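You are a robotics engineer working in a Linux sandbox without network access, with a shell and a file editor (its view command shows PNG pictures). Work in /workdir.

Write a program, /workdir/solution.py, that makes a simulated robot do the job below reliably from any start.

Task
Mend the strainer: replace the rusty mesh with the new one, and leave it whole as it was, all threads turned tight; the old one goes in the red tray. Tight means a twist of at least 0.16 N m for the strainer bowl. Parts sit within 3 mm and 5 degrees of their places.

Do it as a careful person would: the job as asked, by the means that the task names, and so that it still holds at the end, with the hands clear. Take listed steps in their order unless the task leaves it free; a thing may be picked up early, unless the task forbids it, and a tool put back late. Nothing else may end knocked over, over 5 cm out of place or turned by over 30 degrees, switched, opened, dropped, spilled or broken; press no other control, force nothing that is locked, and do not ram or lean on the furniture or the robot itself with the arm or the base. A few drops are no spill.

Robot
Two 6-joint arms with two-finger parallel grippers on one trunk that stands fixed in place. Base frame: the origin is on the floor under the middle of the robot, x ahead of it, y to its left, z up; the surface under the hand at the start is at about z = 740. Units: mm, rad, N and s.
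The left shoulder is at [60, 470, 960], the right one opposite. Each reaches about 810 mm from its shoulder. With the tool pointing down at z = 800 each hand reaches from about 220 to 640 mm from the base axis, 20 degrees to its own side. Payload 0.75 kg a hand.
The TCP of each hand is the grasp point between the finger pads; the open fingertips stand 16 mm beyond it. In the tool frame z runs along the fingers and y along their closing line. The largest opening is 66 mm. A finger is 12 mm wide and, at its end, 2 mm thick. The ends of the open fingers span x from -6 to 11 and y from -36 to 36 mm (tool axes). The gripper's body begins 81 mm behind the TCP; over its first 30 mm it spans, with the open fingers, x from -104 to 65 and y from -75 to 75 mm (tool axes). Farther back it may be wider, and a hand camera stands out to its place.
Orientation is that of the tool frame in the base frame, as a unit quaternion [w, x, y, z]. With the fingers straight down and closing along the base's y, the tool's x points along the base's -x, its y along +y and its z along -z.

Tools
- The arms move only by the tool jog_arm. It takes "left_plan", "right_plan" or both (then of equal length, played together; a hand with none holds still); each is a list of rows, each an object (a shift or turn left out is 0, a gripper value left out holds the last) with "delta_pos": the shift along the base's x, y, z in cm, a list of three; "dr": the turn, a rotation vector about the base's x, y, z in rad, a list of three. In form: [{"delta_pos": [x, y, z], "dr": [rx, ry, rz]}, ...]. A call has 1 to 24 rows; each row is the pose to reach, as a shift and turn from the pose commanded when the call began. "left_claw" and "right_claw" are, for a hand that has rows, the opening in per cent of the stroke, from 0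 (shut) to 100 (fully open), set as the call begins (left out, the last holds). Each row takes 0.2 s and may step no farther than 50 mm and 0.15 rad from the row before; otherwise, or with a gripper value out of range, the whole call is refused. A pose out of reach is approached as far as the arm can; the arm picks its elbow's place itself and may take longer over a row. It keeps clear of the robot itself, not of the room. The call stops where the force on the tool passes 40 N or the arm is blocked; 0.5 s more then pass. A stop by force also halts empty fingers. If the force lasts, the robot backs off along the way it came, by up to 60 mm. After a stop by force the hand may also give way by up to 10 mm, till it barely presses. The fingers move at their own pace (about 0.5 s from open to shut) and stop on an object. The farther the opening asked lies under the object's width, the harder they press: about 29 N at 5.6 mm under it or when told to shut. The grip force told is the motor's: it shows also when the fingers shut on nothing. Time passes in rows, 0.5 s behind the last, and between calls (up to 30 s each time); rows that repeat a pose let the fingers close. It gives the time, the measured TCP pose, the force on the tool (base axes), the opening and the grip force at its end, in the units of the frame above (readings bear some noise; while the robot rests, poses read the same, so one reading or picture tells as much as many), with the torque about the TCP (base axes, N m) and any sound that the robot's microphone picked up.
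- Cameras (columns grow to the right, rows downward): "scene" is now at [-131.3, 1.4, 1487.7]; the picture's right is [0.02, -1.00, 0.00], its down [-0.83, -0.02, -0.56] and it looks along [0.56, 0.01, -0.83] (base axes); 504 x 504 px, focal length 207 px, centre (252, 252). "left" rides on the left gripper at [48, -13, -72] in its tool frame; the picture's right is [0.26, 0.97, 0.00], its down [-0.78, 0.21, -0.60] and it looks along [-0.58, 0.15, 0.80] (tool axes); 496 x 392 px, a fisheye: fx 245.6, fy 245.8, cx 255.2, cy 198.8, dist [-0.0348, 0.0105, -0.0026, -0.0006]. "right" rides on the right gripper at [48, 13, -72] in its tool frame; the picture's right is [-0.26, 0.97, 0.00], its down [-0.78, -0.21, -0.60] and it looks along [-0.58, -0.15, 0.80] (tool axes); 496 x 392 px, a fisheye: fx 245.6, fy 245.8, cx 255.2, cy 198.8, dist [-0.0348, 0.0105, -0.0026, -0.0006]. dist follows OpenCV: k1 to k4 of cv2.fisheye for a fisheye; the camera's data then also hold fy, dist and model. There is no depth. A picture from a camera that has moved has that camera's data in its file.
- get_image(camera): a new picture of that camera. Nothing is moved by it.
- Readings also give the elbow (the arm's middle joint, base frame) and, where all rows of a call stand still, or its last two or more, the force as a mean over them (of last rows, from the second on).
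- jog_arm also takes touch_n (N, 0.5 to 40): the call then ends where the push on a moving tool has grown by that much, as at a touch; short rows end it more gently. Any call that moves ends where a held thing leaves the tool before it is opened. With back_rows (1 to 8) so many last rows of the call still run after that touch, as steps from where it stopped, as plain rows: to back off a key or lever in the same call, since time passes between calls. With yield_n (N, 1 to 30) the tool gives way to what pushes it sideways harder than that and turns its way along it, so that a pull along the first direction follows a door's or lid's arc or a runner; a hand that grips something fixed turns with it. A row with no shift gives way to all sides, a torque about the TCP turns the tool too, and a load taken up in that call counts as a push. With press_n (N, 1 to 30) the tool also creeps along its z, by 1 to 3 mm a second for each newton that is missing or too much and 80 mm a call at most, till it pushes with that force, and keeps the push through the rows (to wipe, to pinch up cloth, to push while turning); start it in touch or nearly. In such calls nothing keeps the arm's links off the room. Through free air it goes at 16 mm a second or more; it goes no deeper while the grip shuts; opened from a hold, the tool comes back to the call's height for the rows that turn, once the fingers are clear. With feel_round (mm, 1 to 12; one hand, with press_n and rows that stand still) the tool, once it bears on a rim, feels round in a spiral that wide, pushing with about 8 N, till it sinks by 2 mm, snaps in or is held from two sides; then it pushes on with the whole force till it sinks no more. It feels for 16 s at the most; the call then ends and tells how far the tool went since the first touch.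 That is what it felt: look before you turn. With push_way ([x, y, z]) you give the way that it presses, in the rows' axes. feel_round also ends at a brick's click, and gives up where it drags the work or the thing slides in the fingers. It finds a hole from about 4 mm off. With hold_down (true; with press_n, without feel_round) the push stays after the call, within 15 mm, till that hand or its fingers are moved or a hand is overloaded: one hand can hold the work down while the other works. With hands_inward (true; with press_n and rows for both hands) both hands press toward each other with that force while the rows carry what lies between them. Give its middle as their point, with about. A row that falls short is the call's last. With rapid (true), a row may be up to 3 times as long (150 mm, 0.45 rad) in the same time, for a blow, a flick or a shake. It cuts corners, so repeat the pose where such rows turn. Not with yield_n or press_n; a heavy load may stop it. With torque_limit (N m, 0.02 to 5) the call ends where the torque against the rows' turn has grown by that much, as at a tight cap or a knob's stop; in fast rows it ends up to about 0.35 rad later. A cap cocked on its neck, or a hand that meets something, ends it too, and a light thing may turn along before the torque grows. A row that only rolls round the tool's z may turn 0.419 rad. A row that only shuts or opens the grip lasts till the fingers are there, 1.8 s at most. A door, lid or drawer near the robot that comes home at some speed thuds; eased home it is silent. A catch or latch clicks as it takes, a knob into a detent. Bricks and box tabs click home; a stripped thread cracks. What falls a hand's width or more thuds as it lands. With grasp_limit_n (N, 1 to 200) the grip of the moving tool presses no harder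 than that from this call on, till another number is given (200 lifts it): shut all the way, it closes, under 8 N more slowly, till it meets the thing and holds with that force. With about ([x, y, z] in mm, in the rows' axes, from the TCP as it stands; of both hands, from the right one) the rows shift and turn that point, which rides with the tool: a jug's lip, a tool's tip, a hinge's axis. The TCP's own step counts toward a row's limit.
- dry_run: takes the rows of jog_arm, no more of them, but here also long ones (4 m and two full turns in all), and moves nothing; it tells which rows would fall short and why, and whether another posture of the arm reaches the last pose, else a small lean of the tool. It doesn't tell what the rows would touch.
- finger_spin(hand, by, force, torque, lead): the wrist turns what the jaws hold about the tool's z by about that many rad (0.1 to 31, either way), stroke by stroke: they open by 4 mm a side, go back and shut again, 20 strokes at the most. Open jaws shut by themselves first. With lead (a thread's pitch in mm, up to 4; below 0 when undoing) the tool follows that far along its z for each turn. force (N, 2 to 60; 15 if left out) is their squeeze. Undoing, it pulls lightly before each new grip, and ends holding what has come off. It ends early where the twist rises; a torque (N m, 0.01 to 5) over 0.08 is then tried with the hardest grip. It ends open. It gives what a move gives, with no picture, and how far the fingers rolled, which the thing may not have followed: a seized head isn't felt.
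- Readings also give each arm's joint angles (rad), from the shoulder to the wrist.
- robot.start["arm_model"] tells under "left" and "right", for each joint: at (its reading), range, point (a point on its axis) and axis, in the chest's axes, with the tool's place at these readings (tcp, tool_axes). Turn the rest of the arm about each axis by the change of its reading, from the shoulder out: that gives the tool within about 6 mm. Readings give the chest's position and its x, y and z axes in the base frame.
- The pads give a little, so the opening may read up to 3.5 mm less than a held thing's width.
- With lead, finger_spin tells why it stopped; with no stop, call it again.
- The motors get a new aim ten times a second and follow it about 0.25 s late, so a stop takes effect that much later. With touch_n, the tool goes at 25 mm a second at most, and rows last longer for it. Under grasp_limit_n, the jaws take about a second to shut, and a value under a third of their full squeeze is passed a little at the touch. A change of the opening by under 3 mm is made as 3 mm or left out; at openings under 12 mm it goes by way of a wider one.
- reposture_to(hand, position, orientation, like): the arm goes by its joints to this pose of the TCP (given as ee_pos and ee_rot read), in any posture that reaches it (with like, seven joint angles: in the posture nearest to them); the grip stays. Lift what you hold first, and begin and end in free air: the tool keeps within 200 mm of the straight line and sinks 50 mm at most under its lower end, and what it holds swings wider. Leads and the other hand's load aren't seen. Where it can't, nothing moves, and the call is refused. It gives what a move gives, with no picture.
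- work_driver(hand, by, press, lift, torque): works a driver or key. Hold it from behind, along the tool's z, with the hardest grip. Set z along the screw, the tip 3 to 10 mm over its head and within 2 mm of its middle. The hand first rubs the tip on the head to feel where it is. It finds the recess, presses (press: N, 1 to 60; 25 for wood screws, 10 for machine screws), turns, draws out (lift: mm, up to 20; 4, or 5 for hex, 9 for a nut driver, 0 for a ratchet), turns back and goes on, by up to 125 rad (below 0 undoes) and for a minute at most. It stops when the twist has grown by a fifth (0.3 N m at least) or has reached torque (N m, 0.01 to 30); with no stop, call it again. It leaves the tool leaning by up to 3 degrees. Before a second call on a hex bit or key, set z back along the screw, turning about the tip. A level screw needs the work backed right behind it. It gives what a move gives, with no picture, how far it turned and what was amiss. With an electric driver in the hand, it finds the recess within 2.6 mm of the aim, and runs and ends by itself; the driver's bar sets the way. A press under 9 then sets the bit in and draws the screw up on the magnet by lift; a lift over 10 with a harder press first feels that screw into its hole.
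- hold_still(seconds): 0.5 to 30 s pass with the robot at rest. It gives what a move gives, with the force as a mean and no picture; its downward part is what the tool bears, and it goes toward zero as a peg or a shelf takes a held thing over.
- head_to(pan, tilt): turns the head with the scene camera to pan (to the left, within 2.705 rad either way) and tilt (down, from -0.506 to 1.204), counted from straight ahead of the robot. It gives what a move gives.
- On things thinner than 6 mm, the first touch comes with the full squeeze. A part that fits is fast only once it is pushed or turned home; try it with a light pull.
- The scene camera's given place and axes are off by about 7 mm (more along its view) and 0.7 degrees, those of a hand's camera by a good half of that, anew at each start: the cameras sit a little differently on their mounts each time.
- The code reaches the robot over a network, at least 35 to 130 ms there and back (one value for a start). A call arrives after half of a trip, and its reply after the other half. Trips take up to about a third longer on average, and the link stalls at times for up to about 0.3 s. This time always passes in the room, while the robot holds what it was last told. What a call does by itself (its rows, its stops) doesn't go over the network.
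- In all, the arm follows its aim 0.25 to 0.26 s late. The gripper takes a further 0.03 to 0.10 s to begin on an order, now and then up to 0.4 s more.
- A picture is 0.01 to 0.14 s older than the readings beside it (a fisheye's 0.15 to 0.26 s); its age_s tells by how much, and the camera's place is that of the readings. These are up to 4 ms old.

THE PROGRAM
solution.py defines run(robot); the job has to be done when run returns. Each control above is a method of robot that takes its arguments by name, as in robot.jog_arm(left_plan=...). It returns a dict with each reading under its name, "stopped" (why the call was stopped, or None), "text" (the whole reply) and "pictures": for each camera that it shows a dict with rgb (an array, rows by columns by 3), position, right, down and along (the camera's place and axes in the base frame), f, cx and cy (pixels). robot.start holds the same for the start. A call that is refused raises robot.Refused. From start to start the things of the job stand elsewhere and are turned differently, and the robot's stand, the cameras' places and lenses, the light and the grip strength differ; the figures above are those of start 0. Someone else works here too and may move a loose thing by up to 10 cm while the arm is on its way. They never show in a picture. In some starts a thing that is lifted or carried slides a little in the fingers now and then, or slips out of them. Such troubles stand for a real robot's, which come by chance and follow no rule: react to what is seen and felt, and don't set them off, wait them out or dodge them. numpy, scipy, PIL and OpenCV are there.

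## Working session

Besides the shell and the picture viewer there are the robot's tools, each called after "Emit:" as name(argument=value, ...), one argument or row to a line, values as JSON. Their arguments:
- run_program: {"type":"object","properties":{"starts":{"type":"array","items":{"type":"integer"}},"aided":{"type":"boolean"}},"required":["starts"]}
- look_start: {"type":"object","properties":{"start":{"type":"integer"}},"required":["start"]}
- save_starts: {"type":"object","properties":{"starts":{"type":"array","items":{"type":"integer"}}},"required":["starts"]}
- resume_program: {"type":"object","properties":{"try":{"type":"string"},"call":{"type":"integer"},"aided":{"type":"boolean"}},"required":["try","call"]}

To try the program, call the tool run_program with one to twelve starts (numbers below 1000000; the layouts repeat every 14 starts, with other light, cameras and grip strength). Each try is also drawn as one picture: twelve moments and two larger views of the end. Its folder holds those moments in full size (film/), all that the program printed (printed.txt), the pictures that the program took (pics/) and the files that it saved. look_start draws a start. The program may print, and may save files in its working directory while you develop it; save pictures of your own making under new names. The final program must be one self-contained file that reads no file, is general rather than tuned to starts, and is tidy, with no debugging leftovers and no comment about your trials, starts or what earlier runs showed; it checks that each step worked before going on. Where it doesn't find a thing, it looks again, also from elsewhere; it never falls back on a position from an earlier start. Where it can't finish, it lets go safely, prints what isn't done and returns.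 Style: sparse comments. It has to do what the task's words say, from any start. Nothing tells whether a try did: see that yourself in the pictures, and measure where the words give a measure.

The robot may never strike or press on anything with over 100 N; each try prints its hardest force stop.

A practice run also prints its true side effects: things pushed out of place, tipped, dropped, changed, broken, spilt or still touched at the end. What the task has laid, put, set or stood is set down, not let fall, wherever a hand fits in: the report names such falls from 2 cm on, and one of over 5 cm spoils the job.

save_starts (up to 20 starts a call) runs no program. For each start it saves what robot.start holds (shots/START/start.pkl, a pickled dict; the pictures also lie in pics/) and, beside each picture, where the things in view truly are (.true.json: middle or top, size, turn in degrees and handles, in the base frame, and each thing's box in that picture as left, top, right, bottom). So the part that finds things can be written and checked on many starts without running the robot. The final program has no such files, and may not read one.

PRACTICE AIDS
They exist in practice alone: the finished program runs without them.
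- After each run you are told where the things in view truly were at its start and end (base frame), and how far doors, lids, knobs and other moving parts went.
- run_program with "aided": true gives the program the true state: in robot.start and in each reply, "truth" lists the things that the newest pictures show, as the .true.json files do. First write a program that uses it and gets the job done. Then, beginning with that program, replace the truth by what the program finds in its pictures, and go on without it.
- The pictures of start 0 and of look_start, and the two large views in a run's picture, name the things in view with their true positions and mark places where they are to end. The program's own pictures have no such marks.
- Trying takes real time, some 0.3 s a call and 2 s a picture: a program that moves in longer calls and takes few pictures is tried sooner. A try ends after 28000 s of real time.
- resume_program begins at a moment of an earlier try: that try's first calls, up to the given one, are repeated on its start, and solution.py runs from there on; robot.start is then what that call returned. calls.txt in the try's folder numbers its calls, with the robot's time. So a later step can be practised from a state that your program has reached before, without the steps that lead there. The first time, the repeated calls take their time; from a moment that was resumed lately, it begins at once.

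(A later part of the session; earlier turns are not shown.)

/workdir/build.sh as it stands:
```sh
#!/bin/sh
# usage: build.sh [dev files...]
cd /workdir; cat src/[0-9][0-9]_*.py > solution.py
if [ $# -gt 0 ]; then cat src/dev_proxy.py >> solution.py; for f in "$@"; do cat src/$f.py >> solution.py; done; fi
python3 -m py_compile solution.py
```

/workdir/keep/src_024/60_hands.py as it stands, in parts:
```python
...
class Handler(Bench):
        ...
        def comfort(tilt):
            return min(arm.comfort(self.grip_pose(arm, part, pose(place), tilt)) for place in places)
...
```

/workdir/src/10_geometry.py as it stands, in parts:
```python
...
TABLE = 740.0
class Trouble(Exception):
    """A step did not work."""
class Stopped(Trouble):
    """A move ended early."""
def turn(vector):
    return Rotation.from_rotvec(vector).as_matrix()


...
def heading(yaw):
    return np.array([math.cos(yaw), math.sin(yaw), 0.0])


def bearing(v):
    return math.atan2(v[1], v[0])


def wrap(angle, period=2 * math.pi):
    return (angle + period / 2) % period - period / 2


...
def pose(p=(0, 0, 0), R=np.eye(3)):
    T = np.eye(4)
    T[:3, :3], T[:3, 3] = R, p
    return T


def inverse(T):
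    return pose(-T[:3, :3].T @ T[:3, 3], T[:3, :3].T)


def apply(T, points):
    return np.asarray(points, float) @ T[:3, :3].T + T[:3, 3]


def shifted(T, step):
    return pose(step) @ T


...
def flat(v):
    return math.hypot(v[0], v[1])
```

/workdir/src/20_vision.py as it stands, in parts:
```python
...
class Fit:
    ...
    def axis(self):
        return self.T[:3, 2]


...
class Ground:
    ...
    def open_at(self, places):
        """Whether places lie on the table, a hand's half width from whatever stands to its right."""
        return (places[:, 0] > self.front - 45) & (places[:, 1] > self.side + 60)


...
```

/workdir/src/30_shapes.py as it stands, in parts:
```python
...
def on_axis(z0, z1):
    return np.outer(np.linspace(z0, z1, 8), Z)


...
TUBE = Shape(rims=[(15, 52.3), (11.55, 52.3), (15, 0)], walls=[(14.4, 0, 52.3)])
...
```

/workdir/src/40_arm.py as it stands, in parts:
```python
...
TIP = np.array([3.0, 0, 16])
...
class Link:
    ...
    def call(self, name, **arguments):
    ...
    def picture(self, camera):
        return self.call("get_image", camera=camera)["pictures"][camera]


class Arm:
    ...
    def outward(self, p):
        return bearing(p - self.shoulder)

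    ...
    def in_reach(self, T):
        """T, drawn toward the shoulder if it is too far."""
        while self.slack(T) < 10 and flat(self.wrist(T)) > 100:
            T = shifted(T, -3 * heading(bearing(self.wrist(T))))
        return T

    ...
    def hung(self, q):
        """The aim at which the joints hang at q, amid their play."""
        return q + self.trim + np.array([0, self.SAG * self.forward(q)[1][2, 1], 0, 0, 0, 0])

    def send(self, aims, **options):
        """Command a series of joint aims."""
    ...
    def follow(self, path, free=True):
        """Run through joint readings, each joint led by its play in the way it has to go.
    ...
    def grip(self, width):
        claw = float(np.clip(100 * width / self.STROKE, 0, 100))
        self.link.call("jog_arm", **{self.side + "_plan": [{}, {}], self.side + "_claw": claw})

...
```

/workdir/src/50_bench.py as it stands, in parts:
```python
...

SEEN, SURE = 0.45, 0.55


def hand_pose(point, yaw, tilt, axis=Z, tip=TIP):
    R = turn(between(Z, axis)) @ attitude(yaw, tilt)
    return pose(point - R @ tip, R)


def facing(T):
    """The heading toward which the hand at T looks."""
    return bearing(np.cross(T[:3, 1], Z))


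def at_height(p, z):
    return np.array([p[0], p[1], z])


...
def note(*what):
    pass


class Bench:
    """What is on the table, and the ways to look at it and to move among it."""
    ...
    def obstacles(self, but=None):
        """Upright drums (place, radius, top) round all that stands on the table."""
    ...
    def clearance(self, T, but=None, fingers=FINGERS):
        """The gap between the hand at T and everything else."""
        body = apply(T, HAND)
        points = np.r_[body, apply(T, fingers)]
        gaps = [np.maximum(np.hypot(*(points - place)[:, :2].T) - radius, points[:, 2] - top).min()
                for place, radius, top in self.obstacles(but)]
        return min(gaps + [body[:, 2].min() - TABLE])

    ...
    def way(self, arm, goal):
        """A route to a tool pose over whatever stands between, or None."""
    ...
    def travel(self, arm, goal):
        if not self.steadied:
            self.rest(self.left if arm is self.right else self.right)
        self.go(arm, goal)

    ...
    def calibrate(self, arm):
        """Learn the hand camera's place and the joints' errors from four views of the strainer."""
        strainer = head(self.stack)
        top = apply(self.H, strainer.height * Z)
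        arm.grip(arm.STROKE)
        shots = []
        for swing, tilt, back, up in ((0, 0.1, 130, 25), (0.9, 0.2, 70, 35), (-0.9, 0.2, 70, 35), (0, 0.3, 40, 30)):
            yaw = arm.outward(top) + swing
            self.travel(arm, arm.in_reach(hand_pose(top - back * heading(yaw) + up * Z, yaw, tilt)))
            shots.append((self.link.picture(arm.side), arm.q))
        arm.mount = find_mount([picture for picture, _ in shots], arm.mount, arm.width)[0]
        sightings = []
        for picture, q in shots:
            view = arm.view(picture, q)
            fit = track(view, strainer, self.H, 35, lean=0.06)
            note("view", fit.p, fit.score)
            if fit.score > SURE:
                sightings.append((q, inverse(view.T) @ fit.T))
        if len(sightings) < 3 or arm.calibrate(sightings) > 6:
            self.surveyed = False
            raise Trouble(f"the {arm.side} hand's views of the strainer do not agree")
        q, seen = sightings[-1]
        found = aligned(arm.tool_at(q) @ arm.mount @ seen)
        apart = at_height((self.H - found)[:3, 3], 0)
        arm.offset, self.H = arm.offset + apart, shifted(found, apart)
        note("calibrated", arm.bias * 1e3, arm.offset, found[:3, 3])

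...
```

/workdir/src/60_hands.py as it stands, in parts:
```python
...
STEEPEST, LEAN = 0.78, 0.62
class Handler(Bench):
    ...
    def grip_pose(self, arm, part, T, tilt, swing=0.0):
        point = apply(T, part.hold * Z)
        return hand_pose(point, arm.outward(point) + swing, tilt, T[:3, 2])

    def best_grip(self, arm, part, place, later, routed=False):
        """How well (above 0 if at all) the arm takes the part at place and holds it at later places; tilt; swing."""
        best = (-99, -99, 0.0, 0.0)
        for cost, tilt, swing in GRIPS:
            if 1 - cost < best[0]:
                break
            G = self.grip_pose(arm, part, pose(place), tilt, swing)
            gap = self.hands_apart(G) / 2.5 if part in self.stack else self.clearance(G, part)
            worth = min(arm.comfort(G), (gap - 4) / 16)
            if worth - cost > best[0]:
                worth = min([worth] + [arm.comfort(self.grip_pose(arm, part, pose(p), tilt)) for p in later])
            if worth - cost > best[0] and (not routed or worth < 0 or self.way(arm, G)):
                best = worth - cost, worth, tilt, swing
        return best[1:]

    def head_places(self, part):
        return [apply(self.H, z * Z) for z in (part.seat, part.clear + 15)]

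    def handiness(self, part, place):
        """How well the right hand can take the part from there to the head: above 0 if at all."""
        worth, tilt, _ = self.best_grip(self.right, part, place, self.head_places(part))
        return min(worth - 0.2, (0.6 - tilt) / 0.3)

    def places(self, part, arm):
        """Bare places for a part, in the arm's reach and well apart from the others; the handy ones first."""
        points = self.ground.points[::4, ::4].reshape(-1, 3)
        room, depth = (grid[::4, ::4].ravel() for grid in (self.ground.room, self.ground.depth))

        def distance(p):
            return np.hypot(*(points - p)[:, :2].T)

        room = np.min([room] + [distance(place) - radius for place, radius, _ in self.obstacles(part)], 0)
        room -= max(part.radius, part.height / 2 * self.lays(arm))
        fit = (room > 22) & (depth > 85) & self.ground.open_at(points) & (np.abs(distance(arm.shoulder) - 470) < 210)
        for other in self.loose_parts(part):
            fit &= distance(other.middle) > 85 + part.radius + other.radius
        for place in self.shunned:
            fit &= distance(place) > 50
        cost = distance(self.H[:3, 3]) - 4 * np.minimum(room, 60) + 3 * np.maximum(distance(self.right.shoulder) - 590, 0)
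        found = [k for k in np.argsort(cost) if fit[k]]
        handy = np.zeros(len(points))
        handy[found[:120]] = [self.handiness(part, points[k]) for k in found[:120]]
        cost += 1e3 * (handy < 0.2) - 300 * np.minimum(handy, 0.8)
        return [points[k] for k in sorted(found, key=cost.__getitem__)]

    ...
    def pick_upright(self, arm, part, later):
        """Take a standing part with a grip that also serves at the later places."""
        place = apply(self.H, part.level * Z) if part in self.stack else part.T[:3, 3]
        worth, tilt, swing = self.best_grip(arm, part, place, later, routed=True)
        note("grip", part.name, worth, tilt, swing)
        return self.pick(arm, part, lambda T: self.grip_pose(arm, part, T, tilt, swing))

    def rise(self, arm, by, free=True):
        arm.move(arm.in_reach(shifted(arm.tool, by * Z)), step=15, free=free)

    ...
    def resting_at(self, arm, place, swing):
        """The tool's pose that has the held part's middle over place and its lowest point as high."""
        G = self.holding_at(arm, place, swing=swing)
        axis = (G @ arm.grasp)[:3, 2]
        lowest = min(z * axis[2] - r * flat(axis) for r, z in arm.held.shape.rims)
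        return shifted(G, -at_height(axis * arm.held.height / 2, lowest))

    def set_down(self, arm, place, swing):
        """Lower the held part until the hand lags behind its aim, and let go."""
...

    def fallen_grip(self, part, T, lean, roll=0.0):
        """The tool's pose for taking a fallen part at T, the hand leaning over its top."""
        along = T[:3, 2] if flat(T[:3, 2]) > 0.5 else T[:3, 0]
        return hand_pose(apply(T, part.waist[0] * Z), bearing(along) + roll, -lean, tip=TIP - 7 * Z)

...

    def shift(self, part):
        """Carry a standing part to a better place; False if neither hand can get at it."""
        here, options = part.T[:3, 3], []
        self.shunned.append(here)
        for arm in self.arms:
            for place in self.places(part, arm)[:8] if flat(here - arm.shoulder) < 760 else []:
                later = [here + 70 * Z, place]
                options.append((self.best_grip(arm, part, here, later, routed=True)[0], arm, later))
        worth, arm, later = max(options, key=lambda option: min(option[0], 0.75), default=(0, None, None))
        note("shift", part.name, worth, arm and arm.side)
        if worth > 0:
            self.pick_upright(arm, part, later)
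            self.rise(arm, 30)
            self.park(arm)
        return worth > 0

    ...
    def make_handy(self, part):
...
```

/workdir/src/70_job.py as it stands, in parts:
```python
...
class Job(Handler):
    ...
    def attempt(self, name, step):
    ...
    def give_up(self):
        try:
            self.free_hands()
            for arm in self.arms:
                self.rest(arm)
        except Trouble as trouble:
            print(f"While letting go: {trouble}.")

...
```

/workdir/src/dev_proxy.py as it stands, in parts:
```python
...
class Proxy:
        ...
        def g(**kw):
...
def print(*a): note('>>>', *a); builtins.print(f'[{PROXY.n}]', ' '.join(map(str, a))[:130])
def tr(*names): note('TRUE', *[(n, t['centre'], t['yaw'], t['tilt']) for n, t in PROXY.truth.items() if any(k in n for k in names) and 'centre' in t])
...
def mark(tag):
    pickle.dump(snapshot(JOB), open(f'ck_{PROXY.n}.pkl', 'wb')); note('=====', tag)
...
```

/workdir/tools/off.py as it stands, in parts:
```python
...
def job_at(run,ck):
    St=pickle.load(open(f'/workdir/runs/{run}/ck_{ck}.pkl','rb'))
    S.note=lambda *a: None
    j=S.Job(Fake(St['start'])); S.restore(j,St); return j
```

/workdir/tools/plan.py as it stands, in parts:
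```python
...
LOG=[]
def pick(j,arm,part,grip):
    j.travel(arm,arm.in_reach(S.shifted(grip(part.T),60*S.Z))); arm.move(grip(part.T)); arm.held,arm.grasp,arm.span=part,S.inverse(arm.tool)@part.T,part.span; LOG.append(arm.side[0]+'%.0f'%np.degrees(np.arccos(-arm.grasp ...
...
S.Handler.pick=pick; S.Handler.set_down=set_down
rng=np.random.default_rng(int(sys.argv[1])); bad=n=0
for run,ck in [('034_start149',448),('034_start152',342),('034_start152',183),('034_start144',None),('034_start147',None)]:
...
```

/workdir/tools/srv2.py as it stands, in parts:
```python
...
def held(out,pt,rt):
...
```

```bash
cd /workdir && python3 - <<'E'
p='src/50_bench.py'; s=open(p).read()
s=s.replace("""        arm.grip(arm.STROKE)
        self.travel(arm, arm.in_reach(hand_pose(at_height(post - back * heading(yaw), max(tops + [TABLE + up])), yaw, 0)))
""","""        place = np.maximum(post - back * heading(yaw), [NEAREST, -np.inf, 0])
        arm.grip(arm.STROKE)
        self.travel(arm, arm.in_reach(hand_pose(at_height(place, max(tops + [TABLE + up])), yaw, 0)))
""")
s=s.replace("SEEN, SURE = 0.45, 0.55\n","SEEN, SURE = 0.45, 0.55\nNEAREST = 255.0\n")
open(p,'w').write(s)
p='tools/plan.py'; s=open(p).read()
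a=s.index("rng=np.random")
s=s[:a]+'''def pick_fake(j,arm,part,grip): pick(j,arm,part,grip)
rng=np.random.default_rng(int(sys.argv[1])); bad=n=0; import glob
for run in sorted(glob.glob('/workdir/runs/035_*'))[int(sys.argv[1])%2::2]:
    run=run.split('/')[-1]; cks=sorted(int(f.split('_')[-1][:-4]) for f in glob.glob(f'/workdir/runs/{run}/ck_*')); out=[]
    for t in range(int(sys.argv[2])):
        k=rng.integers(8,12 if len(cks)>11 else 11); j=job_at(run,cks[k]); part=[j.new,j.keeper,j.bowl,j.cover][k-8]; up=rng.random()<.4; p0=part.T[:3,3]
        for _ in range(300):
            p=S.at_height(p0,740)+(rng.uniform(60,100) if up else rng.uniform(30,170))*S.heading(rng.uniform(-3.14,3.14))
            T=S.pose(R=S.turn(rng.uniform(-3,3)*S.Z))@part.rests[0 if up else -1]; part.T=S.shifted(T,S.at_height(p-S.apply(T,part.height/2*S.Z),0))
            pts=S.apply(part.T,S.on_axis(0,part.height)); g=np.clip(np.rint((p-j.ground.CORNER)[:2]/5).astype(int),0,[135,279])
            if pts[:,0].min()>max(185,j.ground.front-35) and j.ground.open_at(p[None])[0] and (j.ground.depth[g[0],g[1]]>50 or p[1]>100) and all(np.hypot(*(pts-c)[:,:2].T).min()>r+part.radius-8 for c,r,_ in j.obstacles(part)): break
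        LOG.clear(); T0=part.T
        try: j.make_handy(part); j.pick_upright(j.right,part,j.head_places(part)); r=''
        except S.Trouble as e: r=' XX '+str(e)[:40]+' %s d%.0f ax%s'%(np.round(p[:2]),S.flat(p-j.H[:3,3]),np.round(T0[:3,2],1)); bad+=1
        n+=1
        if r or len(LOG)>3: out.append(part.name[:3]+':'+','.join(LOG)+r)
    print(run,' | '.join(out),flush=True)
print(bad,n)
'''
open(p,'w').write(s)
E
./build.sh none; (timeout 560 python3 tools/plan.py 1 16 > /tmp/a.txt 2>&1 & timeout 560 python3 tools/plan.py 2 16 > /tmp/b.txt 2>&1; wait); cat /tmp/a.txt /tmp/b.txt
```

```text
035_start197 new: XX neither hand can get at the new mesh [462. -42.] d105 ax[-0.9 -0.5  0. ] | new: XX neither hand can get at the new mesh [558.  -4.] d143 ax[-0.9 -0.4  0. ] | kee: XX neither hand can get at the keeper [ 758. -328.] d317 ax[ 0.5 -0.8 -0.5] | new: XX neither hand can get at the new mesh [494. -14.] d124 ax[0.4 0.9 0. ] | cov: XX neither hand can get at the cover [ 609. -269.] d170 ax[ 0.5 -0.9  0. ]
035_start199 bow:l90 XX there is no room to put the bowl down [369. 169.] d184 ax[-0.7  0.7  0. ] | bow:l90 XX there is no room to put the bowl down [286. 201.] d243 ax[-1.  -0.2  0. ] | cov: XX neither hand can get at the cover [573. -28.] d173 ax[-1.   0.3  0. ]
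035_start202 kee: XX neither hand can get at the keeper [ 769. -334.] d405 ax[-0.9 -0.2 -0.5]
035_start204 bow: XX neither hand can get at the bowl [240. 115.] d227 ax[-0.6  0.8  0. ] | kee:r16,r117,r81,r16 | cov: XX neither hand can get at the cover [ 609. -126.] d242 ax[0.3 0.9 0. ] | cov: XX neither hand can get at the cover [ 589. -143.] d227 ax[-0.9  0.4  0. ] | new: XX neither hand can get at the new mesh [ 203. -192.] d215 ax[0. 0. 1.]
035_start207 cov: XX neither hand can get at the cover [230. 154.] d274 ax[-0.3  0.9  0. ] | cov:l90 XX there is no room to put the cover down [304.  91.] d181 ax[-1.   0.1  0. ] | cov: XX neither hand can get at the cover [308. 109.] d195 ax[ 0.7 -0.7  0. ]
035_start209 new:r16 XX neither hand can get at the new mesh [507.  24.] d144 ax[0.7 0.7 0. ] | bow:r16,r90,r54,r16
17 96
035_start196 kee:r16 XX neither hand can get at the keeper [ 695. -322.] d357 ax[ 0.2 -0.9 -0.5] | kee: XX neither hand can get at the keeper [ 687. -368.] d384 ax[ 0.4  0.8 -0.5] | cov: XX neither hand can get at the cover [ 646. -192.] d241 ax[0.1 1.  0. ]
035_start198 
035_start201 kee: XX neither hand can get at the keeper [ 696. -518.] d496 ax[ 0.1 -0.9 -0.5] | new:r16,r16,r16 XX neither hand can get at the new mesh [401. -48.] d97 ax[ 0.5 -0.9  0. ] | kee:r16,r117,r81,r16
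035_start203 kee:r16,r117,r81,r16
035_start205 cov: XX neither hand can get at the cover [ 610. -195.] d229 ax[0.8 0.6 0. ] | kee:r16,r117,r81,r16 | bow:r16,r90,r54,r8 | kee: XX neither hand can get at the keeper [ 542. -438.] d408 ax[ 0.5 -0.8 -0.5]
035_start208 bow:r16,r90,r54,r16 | bow:r16,r90,r54,r16 | kee:r16,r117,r81,r16
7 96
```

```bash
cd /workdir && python3 - <<'E'
p='src/60_hands.py'; s=open(p).read()
a=s.index('    def fallen_grip(self'); b=s.index('    def shift(self')
s=s[:a]+'''    def fallen_grip(self, part, T, lean, roll=0.0, bank=0.0):
        """The tool's pose for taking a fallen part at T: leaning over its top, rolled, and banked about its axis."""
        along = T[:3, 2] if flat(T[:3, 2]) > 0.5 else T[:3, 0]
        G = hand_pose(apply(T, part.waist[0] * Z), bearing(along) + roll, -lean, tip=TIP - (3.5 if bank else 7) * Z)
        return T @ pose(R=turn(bank * Z)) @ inverse(T) @ G

    def ease(self, arm, part, G):
        """Above 0 where the arm can take a fallen part with the tool at G."""
        tips = apply(G, TIP + np.outer([-1, 1], (part.waist[1] / 2 + 13) * Y))
        return min(arm.comfort(G), arm.comfort(shifted(G, 45 * Z)), self.clearance(G, part) / 10,
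                   (tips[:, 2].min() - TABLE - 1) / 3)

    def choose(self, arm, places, gap):
        """The first of the places at which the arm can set the held part down with ease, and the hand's swing there.

        A part that has to be laid down is to point so that it can be stood up next.
        """
        part, lays = arm.held, self.lays(arm)
        swings = (0.9, -0.9, 2.2, -2.2, 1.6, -1.6, 0) if lays else (0, 0.7, -0.7, 1.2, -1.2)
        for (least, then), swing, place in itertools.product(((0.75, 0.55), (0.3, 0.1), (0.1, -np.inf)), swings, places):
            G = self.resting_at(arm, place, swing)
            if lays and self.ease(arm, part, self.fallen_grip(part, G @ arm.grasp, LEAN)) < then:
                continue
            if (all(arm.comfort(shifted(G, up * Z)) > least for up in (-6, 35, 70))
                    and self.clearance(G, part) > gap and self.way(arm, shifted(G, -20 * Z))):
                note("park", place, swing, least, lays)
                return place, swing
        raise Trouble(f"there is no room to put the {part.name} down")

    def park(self, arm):
        """Set the held part down on a bare place; on a cramped one if need be."""
        try:
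            choice = self.choose(arm, self.places(arm.held, arm), 12)
        except Trouble:
            choice = self.choose(arm, self.places(arm.held, arm, margin=0), 8)
        self.set_down(arm, *choice)

    def erect(self, part):
        """Take a fallen part with the hand leaning over its top, and stand it up; False if no hand can get at it.

        A part that does not allow that is taken in some other way and laid down so that it does.
        """
        ways = [part.T]
        if part.shape is TUBE:
            ways += [part.T @ pose(part.height * Z, turn(math.pi * X))]
        elif part.T[2, 2] < -0.9:
            ways += [part.T @ pose(R=turn(k * math.pi / 4 * Z)) for k in range(1, 8)]

        def merit(T, arm, lean, roll, bank):
            G = self.fallen_grip(part, T, lean, roll, bank)
            ease, twist = self.ease(arm, part, G), abs(wrap(facing(G) - arm.outward(part.middle)))
            return (ease > 0.1) * (1 + ease + (0.6 if lean == LEAN else -0.2 * abs(lean)) - 0.7 * abs(bank) - 0.05 * twist)

        options = [(T, arm, lean, roll, bank) for T in ways for arm in self.arms
                   for lean, roll in ((LEAN, 0), (0, 0), (0, math.pi), (0.3, 0), (-0.3, 0), (-0.6, 0))
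                   for bank in (0, 0.28, -0.28, 0.55, -0.55)]
        for T, arm, *style in sorted(options, key=lambda option: -merit(*option)):
            if merit(T, arm, *style) > 0 and self.way(arm, self.fallen_grip(part, T, *style)):
                note("erect", part.name, arm.side, merit(T, arm, *style), style)
                part.T = T
                self.pick(arm, part, lambda T: self.fallen_grip(part, T, *style))
                self.rise(arm, 40)
                self.park(arm)
                return True
        return False

'''+s[b:]
s=s.replace("def places(self, part, arm):","def places(self, part, arm, margin=22):")
s=s.replace("fit = (room > 22) &","fit = (room > margin) &")
s=s.replace("> 85 + part.radius + other.radius","> 63 + margin + part.radius + other.radius")
open(p,'w').write(s)
E
./build.sh none; (timeout 570 python3 tools/plan.py 1 16 > /tmp/a.txt 2>&1 & timeout 570 python3 tools/plan.py 2 16 > /tmp/b.txt 2>&1; wait); cat /tmp/a.txt /tmp/b.txt
```

```text
035_start197 new: XX neither hand can get at the new mesh [558.  -4.] d143 ax[-0.9 -0.4  0. ] | kee: XX neither hand can get at the keeper [ 758. -328.] d317 ax[ 0.5 -0.8 -0.5]
035_start199 
035_start202 kee: XX neither hand can get at the keeper [ 769. -334.] d405 ax[-0.9 -0.2 -0.5]
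035_start204 new: XX neither hand can get at the new mesh [ 203. -192.] d215 ax[0. 0. 1.]
035_start207 
035_start209 new:l90,l54,l36,l40,l8 XX the new mesh cannot be brought within th [507.  24.] d144 ax[0.7 0.7 0. ] | bow:r16,r73,r54,r16
5 96
035_start196 kee:r16 XX neither hand can get at the keeper [ 695. -322.] d357 ax[ 0.2 -0.9 -0.5]
035_start198 
035_start201 new:r16,l107,l54,r16 | kee:r16,r117,r81,r16
035_start203 
035_start205 
035_start208 bow:r16,r90,r54,r16
1 96
```

```bash
cd /workdir && python3 - <<'E'
p='src/60_hands.py'; s=open(p).read()
s=s.replace("""                worth = min([worth] + [arm.comfort(self.grip_pose(arm, part, pose(p), tilt)) for p in later])
""","""                poses = [self.grip_pose(arm, part, pose(p), tilt) for p in later]
                worth = min(worth, *map(arm.comfort, poses + [shifted(G, 60 * Z)] * (part not in self.stack)))
""")
s=s.replace("return min(worth - 0.2, (0.6 - tilt) / 0.3)","return min(worth - 0.2, (0.6 - tilt) / 0.3, 1 + 5 * tilt)")
s=s.replace("""                later = [here + 70 * Z, place]
                options.append((self.best_grip(arm, part, here, later, routed=True)[0], arm, later))
        worth, arm, later = max(""","""                options.append((self.best_grip(arm, part, here, [place], routed=True)[0], arm, place))
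        worth, arm, place = max(""")
s=s.replace("""            self.pick_upright(arm, part, later)
            self.rise(arm, 30)
            self.park(arm)""","""            self.pick_upright(arm, part, [place])
            self.rise(arm, 30)
            self.park(arm)""")
open(p,'w').write(s)
E
cat > src/x4.py <<'E'
def body(job):
    steps = job.steps()
    rng = np.random.default_rng(int(abs(job.link.readings['right_ee_pos'][0]) * 10) + int(np.asarray(FIRST['right_ft_force']).sum() * 10) + 100)
    plain, left, seen = Bench.go, [3], set()
    def go(s, arm, goal):
        path = s.way(arm, goal)
        key = (job.done, arm.held and arm.held.name)
        if not arm.held or not path or len(path) < 7 or not left[0] or key in seen: return plain(s, arm, goal)
        seen.add(key)
        if rng.random() > 0.42: return plain(s, arm, goal)
        left[0] -= 1; k = rng.integers(2, len(path) - 2)
        arm.follow(path[:k], False); note('INJECT slip', arm.held.name, (arm.tool @ arm.grasp)[:3, 3])
        arm.send([arm.hung(q) for q in path[k:k + 2]], **{arm.side + '_claw': 100.0}); arm.grip(0); job.link.call('hold_still', seconds=3); job.link.picture('scene'); tr(arm.held.name)
        raise Stopped('INJECTED SLIP')
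    Bench.go = go
    for k in range(getattr(job, 'done', 0), len(steps)):
        job.done = k; name = steps[k][0]; mark(name)
        if not job.attempt(*steps[k]): job.give_up(); print('NOT DONE', name); return
    job.done = len(steps); mark('end')
E
./build.sh x4 && cp -r src keep/src_036 && timeout 300 python3 tools/plan.py 2 4
```

```text
035_start196 kee:r16 XX neither hand can get at the keeper [ 695. -322.] d357 ax[ 0.2 -0.9 -0.5]
035_start198 
035_start201 
035_start203 
035_start205 
035_start208 
1 24
```

Emit:
run_program(
  starts=[210,211,212,214,215,216,218,219,220,222],
  aided=true,
)

```text
start 210: the program ran to its end; ended at 693 s after 469 calls; force stops 0; side effects: wf worn was dropped, not set down; picture: runs/036_start210/film.png
truly, at the start (base frame, mm): strainer head middle [438.0, -96.0, 799.0], turned -75.0 degrees; new mesh middle [422.0, 277.0, 774.0], turned 112.0 degrees; strainer cover middle [438.0, -96.0, 856.0], turned -75.0 degrees; scrap top [426.0, -339.0, 744.0], turned -69.0 degrees; strainer board middle [460.0, 267.0, 744.0], turned -100.0 degrees; red tray middle [426.0, -339.0, 755.0], turned -69.0 degrees
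truly, at the end (base frame, mm): strainer head middle [429.0, -95.0, 799.0], turned -69.0 degrees; new mesh middle [429.0, -95.0, 824.0], turned 73.0 degrees; strainer cover middle [429.0, -95.0, 856.0], turned -74.0 degrees; rusty mesh middle [445.0, -362.0, 770.0], turned 131.0 degrees; scrap top [426.0, -339.0, 744.0], turned -69.0 degrees; red tray middle [426.0, -339.0, 755.0], turned -69.0 degrees; strainer board middle [460.0, 267.0, 744.0], turned -100.0 degrees; banded pack of pillowcases middle [428.0, -786.0, 967.0], turned 179.0 degrees; purple towel middle [661.0, 518.0, 768.0], its own corners [[627.0, 557.0, 775.0], [599.0, 487.0, 803.0], [750.0, 462.0, 786.0], [752.0, 582.0, 757.0]], 19% lying open; banded pack of pillowcases middle [428.0, -786.0, 932.0], turned -178.0 degrees; green linen box middle [660.0, 520.0, 775.0], turned -90.0 degrees; banded pack of pillowcases middle [427.0, -786.0, 897.0], turned -178.0 degrees
[48] While fetching the new mesh: INJECTED SLIP.
[203] While taking off the keeper: INJECTED SLIP.
[236] While putting the rusty mesh in the tray: INJECTED SLIP.

start 211: the program ran to its end; ended at 993 s after 312 calls; force stops 0; side effects: wf bowl on the floor; picture: runs/036_start211/film.png
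truly, at the start (base frame, mm): strainer head middle [497.0, -147.0, 799.0], turned -165.0 degrees; new mesh middle [519.0, 122.0, 774.0], turned 180.0 degrees; strainer cover middle [497.0, -147.0, 856.0], turned -165.0 degrees; scrap top [419.0, -397.0, 744.0], turned -71.0 degrees; strainer board middle [500.0, 189.0, 744.0], turned -89.0 degrees; red tray middle [419.0, -397.0, 755.0], turned -71.0 degrees
truly, at the end (base frame, mm): strainer head middle [497.0, -147.0, 799.0], turned -165.0 degrees; new mesh middle [401.0, -26.0, 766.0], turned 162.0 degrees; mesh keeper middle [497.0, -147.0, 859.0], turned -165.0 degrees; strainer cover middle [584.0, -298.0, 798.0], turned 177.0 degrees; rusty mesh middle [497.0, -147.0, 824.0], turned -165.0 degrees; scrap top [419.0, -397.0, 744.0], turned -71.0 degrees; red tray middle [419.0, -397.0, 755.0], turned -71.0 degrees; strainer board middle [500.0, 189.0, 744.0], turned -89.0 degrees; purple towel middle [661.0, 469.0, 768.0], its own corners [[627.0, 508.0, 775.0], [599.0, 437.0, 803.0], [750.0, 413.0, 786.0], [752.0, 533.0, 757.0]], 19% lying open; green linen box middle [660.0, 470.0, 775.0], turned -90.0 degrees
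[133] While taking off the bowl: INJECTED SLIP.
[174] While taking off the bowl: the bowl is nowhere in sight.
[219] While taking off the bowl: the bowl is nowhere in sight.
[263] While taking off the bowl: the bowl is nowhere in sight.
[309] While taking off the bowl: the bowl is nowhere in sight.
[312] NOT DONE taking off the bowl

start 212: the program ran to its end; ended at 538 s after 291 calls; force stops 0; side effects: none; picture: runs/036_start212/film.png
truly, at the start (base frame, mm): strainer head middle [384.0, -101.0, 799.0], turned -143.0 degrees; new mesh middle [358.0, 219.0, 774.0], turned 162.0 degrees; strainer cover middle [384.0, -101.0, 856.0], turned -143.0 degrees; scrap top [376.0, -346.0, 744.0], turned -76.0 degrees; red tray middle [376.0, -346.0, 755.0], turned -76.0 degrees; strainer board middle [466.0, 267.0, 744.0], turned -88.0 degrees; leaflet middle [736.0, -58.0, 873.0], turned -91.0 degrees
truly, at the end (base frame, mm): strainer head middle [383.0, -101.0, 799.0], turned -143.0 degrees; new mesh middle [248.0, 289.0, 755.0], turned -64.0 degrees; mesh keeper middle [557.0, -462.0, 748.0], turned 164.0 degrees; strainer bowl middle [554.0, -322.0, 786.0], turned 32.0 degrees; strainer cover middle [530.0, -139.0, 769.0], turned -74.0 degrees; rusty mesh middle [376.0, -347.0, 770.0], turned 128.0 degrees; scrap top [376.0, -346.0, 744.0], turned -76.0 degrees; red tray middle [376.0, -346.0, 755.0], turned -76.0 degrees; strainer board middle [466.0, 267.0, 744.0], turned -88.0 degrees; purple towel middle [611.0, 519.0, 768.0], its own corners [[577.0, 558.0, 775.0], [549.0, 487.0, 803.0], [700.0, 463.0, 786.0], [702.0, 583.0, 757.0]], 19% lying open; green linen box middle [610.0, 520.0, 775.0], turned -90.0 degrees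; banded pack of pillowcases middle [378.0, -786.0, 967.0], turned 179.0 degrees; banded pack of pillowcases middle [378.0, -786.0, 932.0], turned -178.0 degrees; banded pack of pillowcases middle [378.0, -786.0, 897.0], turned -178.0 degrees
[70] While taking off the cover: INJECTED SLIP.
[137] While taking off the bowl: the right arm was stopped: stopped in row 13 (right hand): the held thing left the tool; the commanded 
[207] While putting the rusty mesh in the tray: INJECTED SLIP.
[238] While putting on the new mesh: the new mesh is not where it was.
[264] While putting on the new mesh: INJECTED SLIP.
[288] While putting on the new mesh: neither hand can get at the new mesh.
[290] While putting on the new mesh: neither hand can get at the new mesh.
[290] While putting on the new mesh: neither hand can get at the new mesh.
[291] NOT DONE putting on the new mesh

start 214: the program ran to its end; ended at 753 s after 524 calls; force stops 0; side effects: none; picture: runs/036_start214/film.png
truly, at the start (base frame, mm): strainer head middle [382.0, -98.0, 799.0], turned -92.0 degrees; new mesh middle [252.0, 197.0, 774.0], turned 95.0 degrees; strainer cover middle [382.0, -98.0, 856.0], turned -92.0 degrees; scrap top [266.0, -345.0, 744.0], turned -82.0 degrees; strainer board middle [291.0, 231.0, 744.0], turned -72.0 degrees; red tray middle [266.0, -345.0, 755.0], turned -82.0 degrees; leaflet middle [648.0, 69.0, 873.0], turned -109.0 degrees; teal t-shirt middle [690.0, -513.0, 770.0], its own corners (two of the hem, then the upper outer ends) [[636.0, -529.0, 741.0], [648.0, -467.0, 741.0], [672.0, -417.0, 741.0], [735.0, -531.0, 741.0]], the middle of its top edge [678.0, -462.0, 773.0], 21% lying open; banded pack of pillowcases middle [278.0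, -786.0, 967.0], turned 179.0 degrees
truly, at the end (base frame, mm): strainer head middle [381.0, -98.0, 799.0], turned -91.0 degrees; new mesh middle [381.0, -97.0, 824.0], turned 80.0 degrees; strainer cover middle [381.0, -98.0, 856.0], turned -92.0 degrees; rusty mesh middle [268.0, -346.0, 770.0], turned -106.0 degrees; scrap top [266.0, -345.0, 744.0], turned -82.0 degrees; red tray middle [266.0, -345.0, 755.0], turned -82.0 degrees; strainer board middle [291.0, 231.0, 744.0], turned -72.0 degrees; purple towel middle [511.0, 518.0, 768.0], its own corners [[477.0, 557.0, 775.0], [449.0, 487.0, 803.0], [600.0, 462.0, 786.0], [602.0, 582.0, 757.0]], 19% lying open; green linen box middle [510.0, 520.0, 775.0], turned -90.0 degrees; teal t-shirt middle [690.0, -513.0, 770.0], its own corners (two of the hem, then the upper outer ends) [[636.0, -529.0, 741.0], [648.0, -467.0, 741.0], [672.0, -417.0, 741.0], [735.0, -531.0, 741.0]], the middle of its top edge [678.0, -462.0, 773.0], 21% lying open; banded pack of pillowcases middle [278.0, -786.0, 967.0], turned 179.0 degrees; banded pack of pillowcases middle [278.0, -786.0, 932.0], turned -178.0 degrees; banded pack of pillowcases middle [277.0, -786.0, 897.0], turned -178.0 degrees; leaflet middle [648.0, 69.0, 873.0], turned -109.0 degrees
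[203] While putting the rusty mesh in the tray: INJECTED SLIP.
[239] While putting the rusty mesh in the tray: the rusty mesh did not touch down.
[319] While pressing on the keeper: INJECTED SLIP.
[373] While screwing on the bowl: INJECTED SLIP.

start 215: the program ran to its end; ended at 508 s after 308 calls; force stops 0; side effects: wf keeper on the floor; picture: runs/036_start215/film.png
truly, at the start (base frame, mm): strainer head middle [359.0, -150.0, 799.0], turned -45.0 degrees; new mesh middle [373.0, 214.0, 774.0], turned 71.0 degrees; strainer cover middle [359.0, -150.0, 856.0], turned -45.0 degrees; scrap top [403.0, -370.0, 744.0], turned -100.0 degrees; red tray middle [403.0, -370.0, 755.0], turned -100.0 degrees; strainer board middle [462.0, 190.0, 744.0], turned -80.0 degrees
truly, at the end (base frame, mm): strainer head middle [359.0, -151.0, 799.0], turned -45.0 degrees; new mesh middle [303.0, 12.0, 766.0], turned 45.0 degrees; strainer bowl middle [587.0, -277.0, 786.0], turned 130.0 degrees; strainer cover middle [557.0, 8.0, 769.0], turned -39.0 degrees; rusty mesh middle [359.0, -151.0, 824.0], turned -45.0 degrees; scrap top [403.0, -370.0, 744.0], turned -100.0 degrees; red tray middle [403.0, -370.0, 755.0], turned -100.0 degrees; strainer board middle [462.0, 190.0, 744.0], turned -80.0 degrees; purple towel middle [611.0, 468.0, 768.0], its own corners [[577.0, 507.0, 775.0], [549.0, 437.0, 803.0], [700.0, 412.0, 786.0], [702.0, 532.0, 757.0]], 19% lying open; green linen box middle [610.0, 470.0, 775.0], turned -90.0 degrees
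[78] While taking off the cover: INJECTED SLIP.
[167] While taking off the keeper: the keeper does not come off.
[196] While taking off the keeper: INJECTED SLIP.
[231] While taking off the keeper: the keeper is nowhere in sight.
[268] While taking off the keeper: the keeper is nowhere in sight.
[305] While taking off the keeper: the keeper is nowhere in sight.
[308] NOT DONE taking off the keeper

start 216: the program ran to its end; ended at 823 s after 568 calls; force stops 0; side effects: none; picture: runs/036_start216/film.png
truly, at the start (base frame, mm): strainer head middle [438.0, -94.0, 799.0], turned -123.0 degrees; new mesh middle [432.0, 219.0, 774.0], turned -54.0 degrees; strainer cover middle [438.0, -94.0, 856.0], turned -123.0 degrees; scrap top [307.0, -320.0, 744.0], turned -92.0 degrees; red tray middle [307.0, -320.0, 755.0], turned -92.0 degrees; strainer board middle [479.0, 244.0, 744.0], turned -88.0 degrees; leaflet middle [750.0, 11.0, 873.0], turned -93.0 degrees
truly, at the end (base frame, mm): strainer head middle [435.0, -97.0, 799.0], turned -123.0 degrees; new mesh middle [435.0, -97.0, 824.0], turned -93.0 degrees; strainer cover middle [435.0, -97.0, 856.0], turned 83.0 degrees; rusty mesh middle [308.0, -320.0, 770.0], turned -137.0 degrees; scrap top [307.0, -320.0, 744.0], turned -92.0 degrees; red tray middle [307.0, -320.0, 755.0], turned -92.0 degrees; strainer board middle [479.0, 244.0, 744.0], turned -88.0 degrees; purple towel middle [611.0, 518.0, 768.0], its own corners [[577.0, 557.0, 775.0], [549.0, 487.0, 803.0], [700.0, 462.0, 786.0], [702.0, 582.0, 757.0]], 19% lying open; green linen box middle [610.0, 520.0, 775.0], turned -90.0 degrees; banded pack of pillowcases middle [378.0, -786.0, 967.0], turned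 179.0 degrees; banded pack of pillowcases middle [378.0, -786.0, 932.0], turned -178.0 degrees; banded pack of pillowcases middle [377.0, -786.0, 897.0], turned -178.0 degrees
[79] While taking off the cover: INJECTED SLIP.
[145] While taking off the bowl: INJECTED SLIP.
[178] While taking off the keeper: INJECTED SLIP.
[253] While pressing on the keeper: the keeper is not where it was.

start 218: the program ran to its end; ended at 1000 s after 582 calls; force stops 0; side effects: none; picture: runs/036_start218/film.png
truly, at the start (base frame, mm): strainer head middle [377.0, -51.0, 799.0], turned -38.0 degrees; new mesh middle [413.0, 267.0, 774.0], turned 146.0 degrees; strainer cover middle [377.0, -51.0, 856.0], turned -38.0 degrees; scrap top [385.0, -307.0, 744.0], turned -100.0 degrees; red tray middle [385.0, -307.0, 755.0], turned -100.0 degrees; strainer board middle [440.0, 258.0, 744.0], turned -69.0 degrees
truly, at the end (base frame, mm): strainer head middle [377.0, -51.0, 799.0], turned -38.0 degrees; mesh keeper middle [377.0, -51.0, 859.0], turned -40.0 degrees; strainer bowl middle [377.0, -51.0, 845.0], turned 116.0 degrees; strainer cover middle [377.0, -51.0, 856.0], turned 74.0 degrees; rusty mesh middle [383.0, -308.0, 770.0], turned -63.0 degrees; scrap top [385.0, -307.0, 744.0], turned -100.0 degrees; red tray middle [385.0, -307.0, 755.0], turned -100.0 degrees; strainer board middle [440.0, 258.0, 744.0], turned -69.0 degrees; purple towel middle [611.0, 518.0, 768.0], its own corners [[577.0, 557.0, 775.0], [549.0, 487.0, 803.0], [700.0, 462.0, 786.0], [702.0, 582.0, 757.0]], 19% lying open; green linen box middle [610.0, 520.0, 775.0], turned -90.0 degrees; banded pack of pillowcases middle [378.0, -786.0, 967.0], turned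 179.0 degrees; banded pack of pillowcases middle [378.0, -786.0, 932.0], turned -178.0 degrees; banded pack of pillowcases middle [377.0, -786.0, 897.0], turned -178.0 degrees
[72] While taking off the cover: INJECTED SLIP.
[154] While taking off the bowl: INJECTED SLIP.
[351] While screwing on the bowl: INJECTED SLIP.
[511] While pressing on the cover: the fingers missed the cover.

start 219: the program ran to its end; ended at 360 s after 222 calls; force stops 0; side effects: wf cover on the floor; picture: runs/036_start219/film.png
truly, at the start (base frame, mm): strainer head middle [443.0, -48.0, 799.0], turned -118.0 degrees; new mesh middle [411.0, 213.0, 774.0], turned 141.0 degrees; strainer cover middle [443.0, -48.0, 856.0], turned -118.0 degrees; scrap top [453.0, -400.0, 744.0], turned -103.0 degrees; red tray middle [453.0, -400.0, 755.0], turned -103.0 degrees; strainer board middle [524.0, 196.0, 744.0], turned -91.0 degrees
truly, at the end (base frame, mm): strainer head middle [443.0, -48.0, 799.0], turned -118.0 degrees; new mesh middle [351.0, 37.0, 766.0], turned 119.0 degrees; strainer bowl middle [443.0, -48.0, 845.0], turned -118.0 degrees; rusty mesh middle [443.0, -48.0, 824.0], turned -118.0 degrees; scrap top [453.0, -400.0, 744.0], turned -103.0 degrees; red tray middle [453.0, -400.0, 755.0], turned -103.0 degrees; strainer board middle [524.0, 196.0, 744.0], turned -91.0 degrees; purple towel middle [661.0, 468.0, 768.0], its own corners [[627.0, 507.0, 775.0], [599.0, 437.0, 803.0], [750.0, 412.0, 786.0], [752.0, 532.0, 757.0]], 19% lying open; green linen box middle [660.0, 470.0, 775.0], turned -90.0 degrees
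[71] While taking off the cover: the cover does not come off.
[109] While taking off the cover: INJECTED SLIP.
[145] While taking off the cover: the cover is nowhere in sight.
[182] While taking off the cover: the cover is nowhere in sight.
[219] While taking off the cover: the cover is nowhere in sight.
[222] NOT DONE taking off the cover

start 220: the program ran to its end; ended at 585 s after 353 calls; force stops 0; side effects: none; picture: runs/036_start220/film.png
truly, at the start (base frame, mm): strainer head middle [370.0, -13.0, 799.0], turned -114.0 degrees; new mesh middle [373.0, 277.0, 774.0], turned 6.0 degrees; strainer cover middle [370.0, -13.0, 856.0], turned -114.0 degrees; scrap top [419.0, -372.0, 744.0], turned -61.0 degrees; strainer board middle [396.0, 234.0, 744.0], turned -101.0 degrees; red tray middle [419.0, -372.0, 755.0], turned -61.0 degrees
truly, at the end (base frame, mm): strainer head middle [370.0, -13.0, 799.0], turned -114.0 degrees; new mesh middle [297.0, -163.0, 766.0], turned -61.0 degrees; mesh keeper middle [370.0, -13.0, 859.0], turned -114.0 degrees; strainer bowl middle [370.0, -13.0, 845.0], turned -114.0 degrees; strainer cover middle [625.0, 41.0, 769.0], turned -154.0 degrees; rusty mesh middle [371.0, -13.0, 824.0], turned -114.0 degrees; scrap top [419.0, -372.0, 744.0], turned -61.0 degrees; red tray middle [419.0, -372.0, 755.0], turned -61.0 degrees; strainer board middle [396.0, 234.0, 744.0], turned -101.0 degrees; purple towel middle [611.0, 518.0, 768.0], its own corners [[577.0, 557.0, 775.0], [549.0, 487.0, 803.0], [700.0, 462.0, 786.0], [702.0, 582.0, 757.0]], 19% lying open; green linen box middle [610.0, 520.0, 775.0], turned -90.0 degrees; banded pack of pillowcases middle [378.0, -786.0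, 967.0], turned 179.0 degrees; banded pack of pillowcases middle [378.0, -786.0, 932.0], turned -178.0 degrees; banded pack of pillowcases middle [377.0, -786.0, 897.0], turned -178.0 degrees
[78] While taking off the cover: INJECTED SLIP.
[146] While taking off the cover: the cover is nowhere in sight.
[220] While taking off the cover: the cover is nowhere in sight.
[279] While taking off the cover: the cover is nowhere in sight.
[350] While taking off the cover: the cover is nowhere in sight.
[353] NOT DONE taking off the cover

start 222: the program ran to its end; ended at 897 s after 606 calls; force stops 0; side effects: none; picture: runs/036_start222/film.png
truly, at the start (base frame, mm): strainer head middle [305.0, -24.0, 799.0], turned -96.0 degrees; new mesh middle [263.0, 169.0, 774.0], turned 140.0 degrees; strainer cover middle [305.0, -24.0, 856.0], turned -96.0 degrees; scrap top [317.0, -357.0, 744.0], turned -52.0 degrees; strainer board middle [363.0, 238.0, 744.0], turned -88.0 degrees; leaflet middle [650.0, 7.0, 873.0], turned -84.0 degrees; red tray middle [317.0, -357.0, 755.0], turned -52.0 degrees
truly, at the end (base frame, mm): strainer head middle [302.0, -25.0, 799.0], turned -96.0 degrees; new mesh middle [302.0, -24.0, 824.0], turned -169.0 degrees; strainer cover middle [302.0, -25.0, 856.0], turned -163.0 degrees; rusty mesh middle [321.0, -343.0, 770.0], turned -138.0 degrees; scrap top [317.0, -357.0, 744.0], turned -52.0 degrees; red tray middle [317.0, -357.0, 755.0], turned -52.0 degrees; strainer board middle [363.0, 238.0, 744.0], turned -88.0 degrees; purple towel middle [511.0, 518.0, 768.0], its own corners [[477.0, 557.0, 775.0], [449.0, 487.0, 803.0], [600.0, 462.0, 786.0], [602.0, 582.0, 757.0]], 19% lying open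; green linen box middle [510.0, 520.0, 775.0], turned -90.0 degrees; banded pack of pillowcases middle [278.0, -786.0, 967.0], turned 179.0 degrees; banded pack of pillowcases middle [278.0, -786.0, 932.0], turned -178.0 degrees; banded pack of pillowcases middle [277.0, -786.0, 897.0], turned -178.0 degrees; teal t-shirt middle [690.0, -513.0, 770.0], its own corners (two of the hem, then the upper outer ends) [[636.0, -529.0, 741.0], [648.0, -467.0, 741.0], [672.0, -417.0, 741.0], [735.0, -531.0, 741.0]], the middle of its top edge [678.0, -462.0, 773.0], 21% lying open
[73] While taking off the cover: INJECTED SLIP.
[206] While putting on the new mesh: the new mesh is not where it was.
[305] While screwing on the bowl: the right arm was stopped: stopped in row 4 (right hand): the held thing left the tool; the commanded 
[325] While screwing on the bowl: the right arm was stopped: stopped in row 6 (right hand): the held thing left the tool; the commanded 
[483] While pressing on the cover: the cover is not where it was.
[511] While pressing on the cover: INJECTED SLIP.
```

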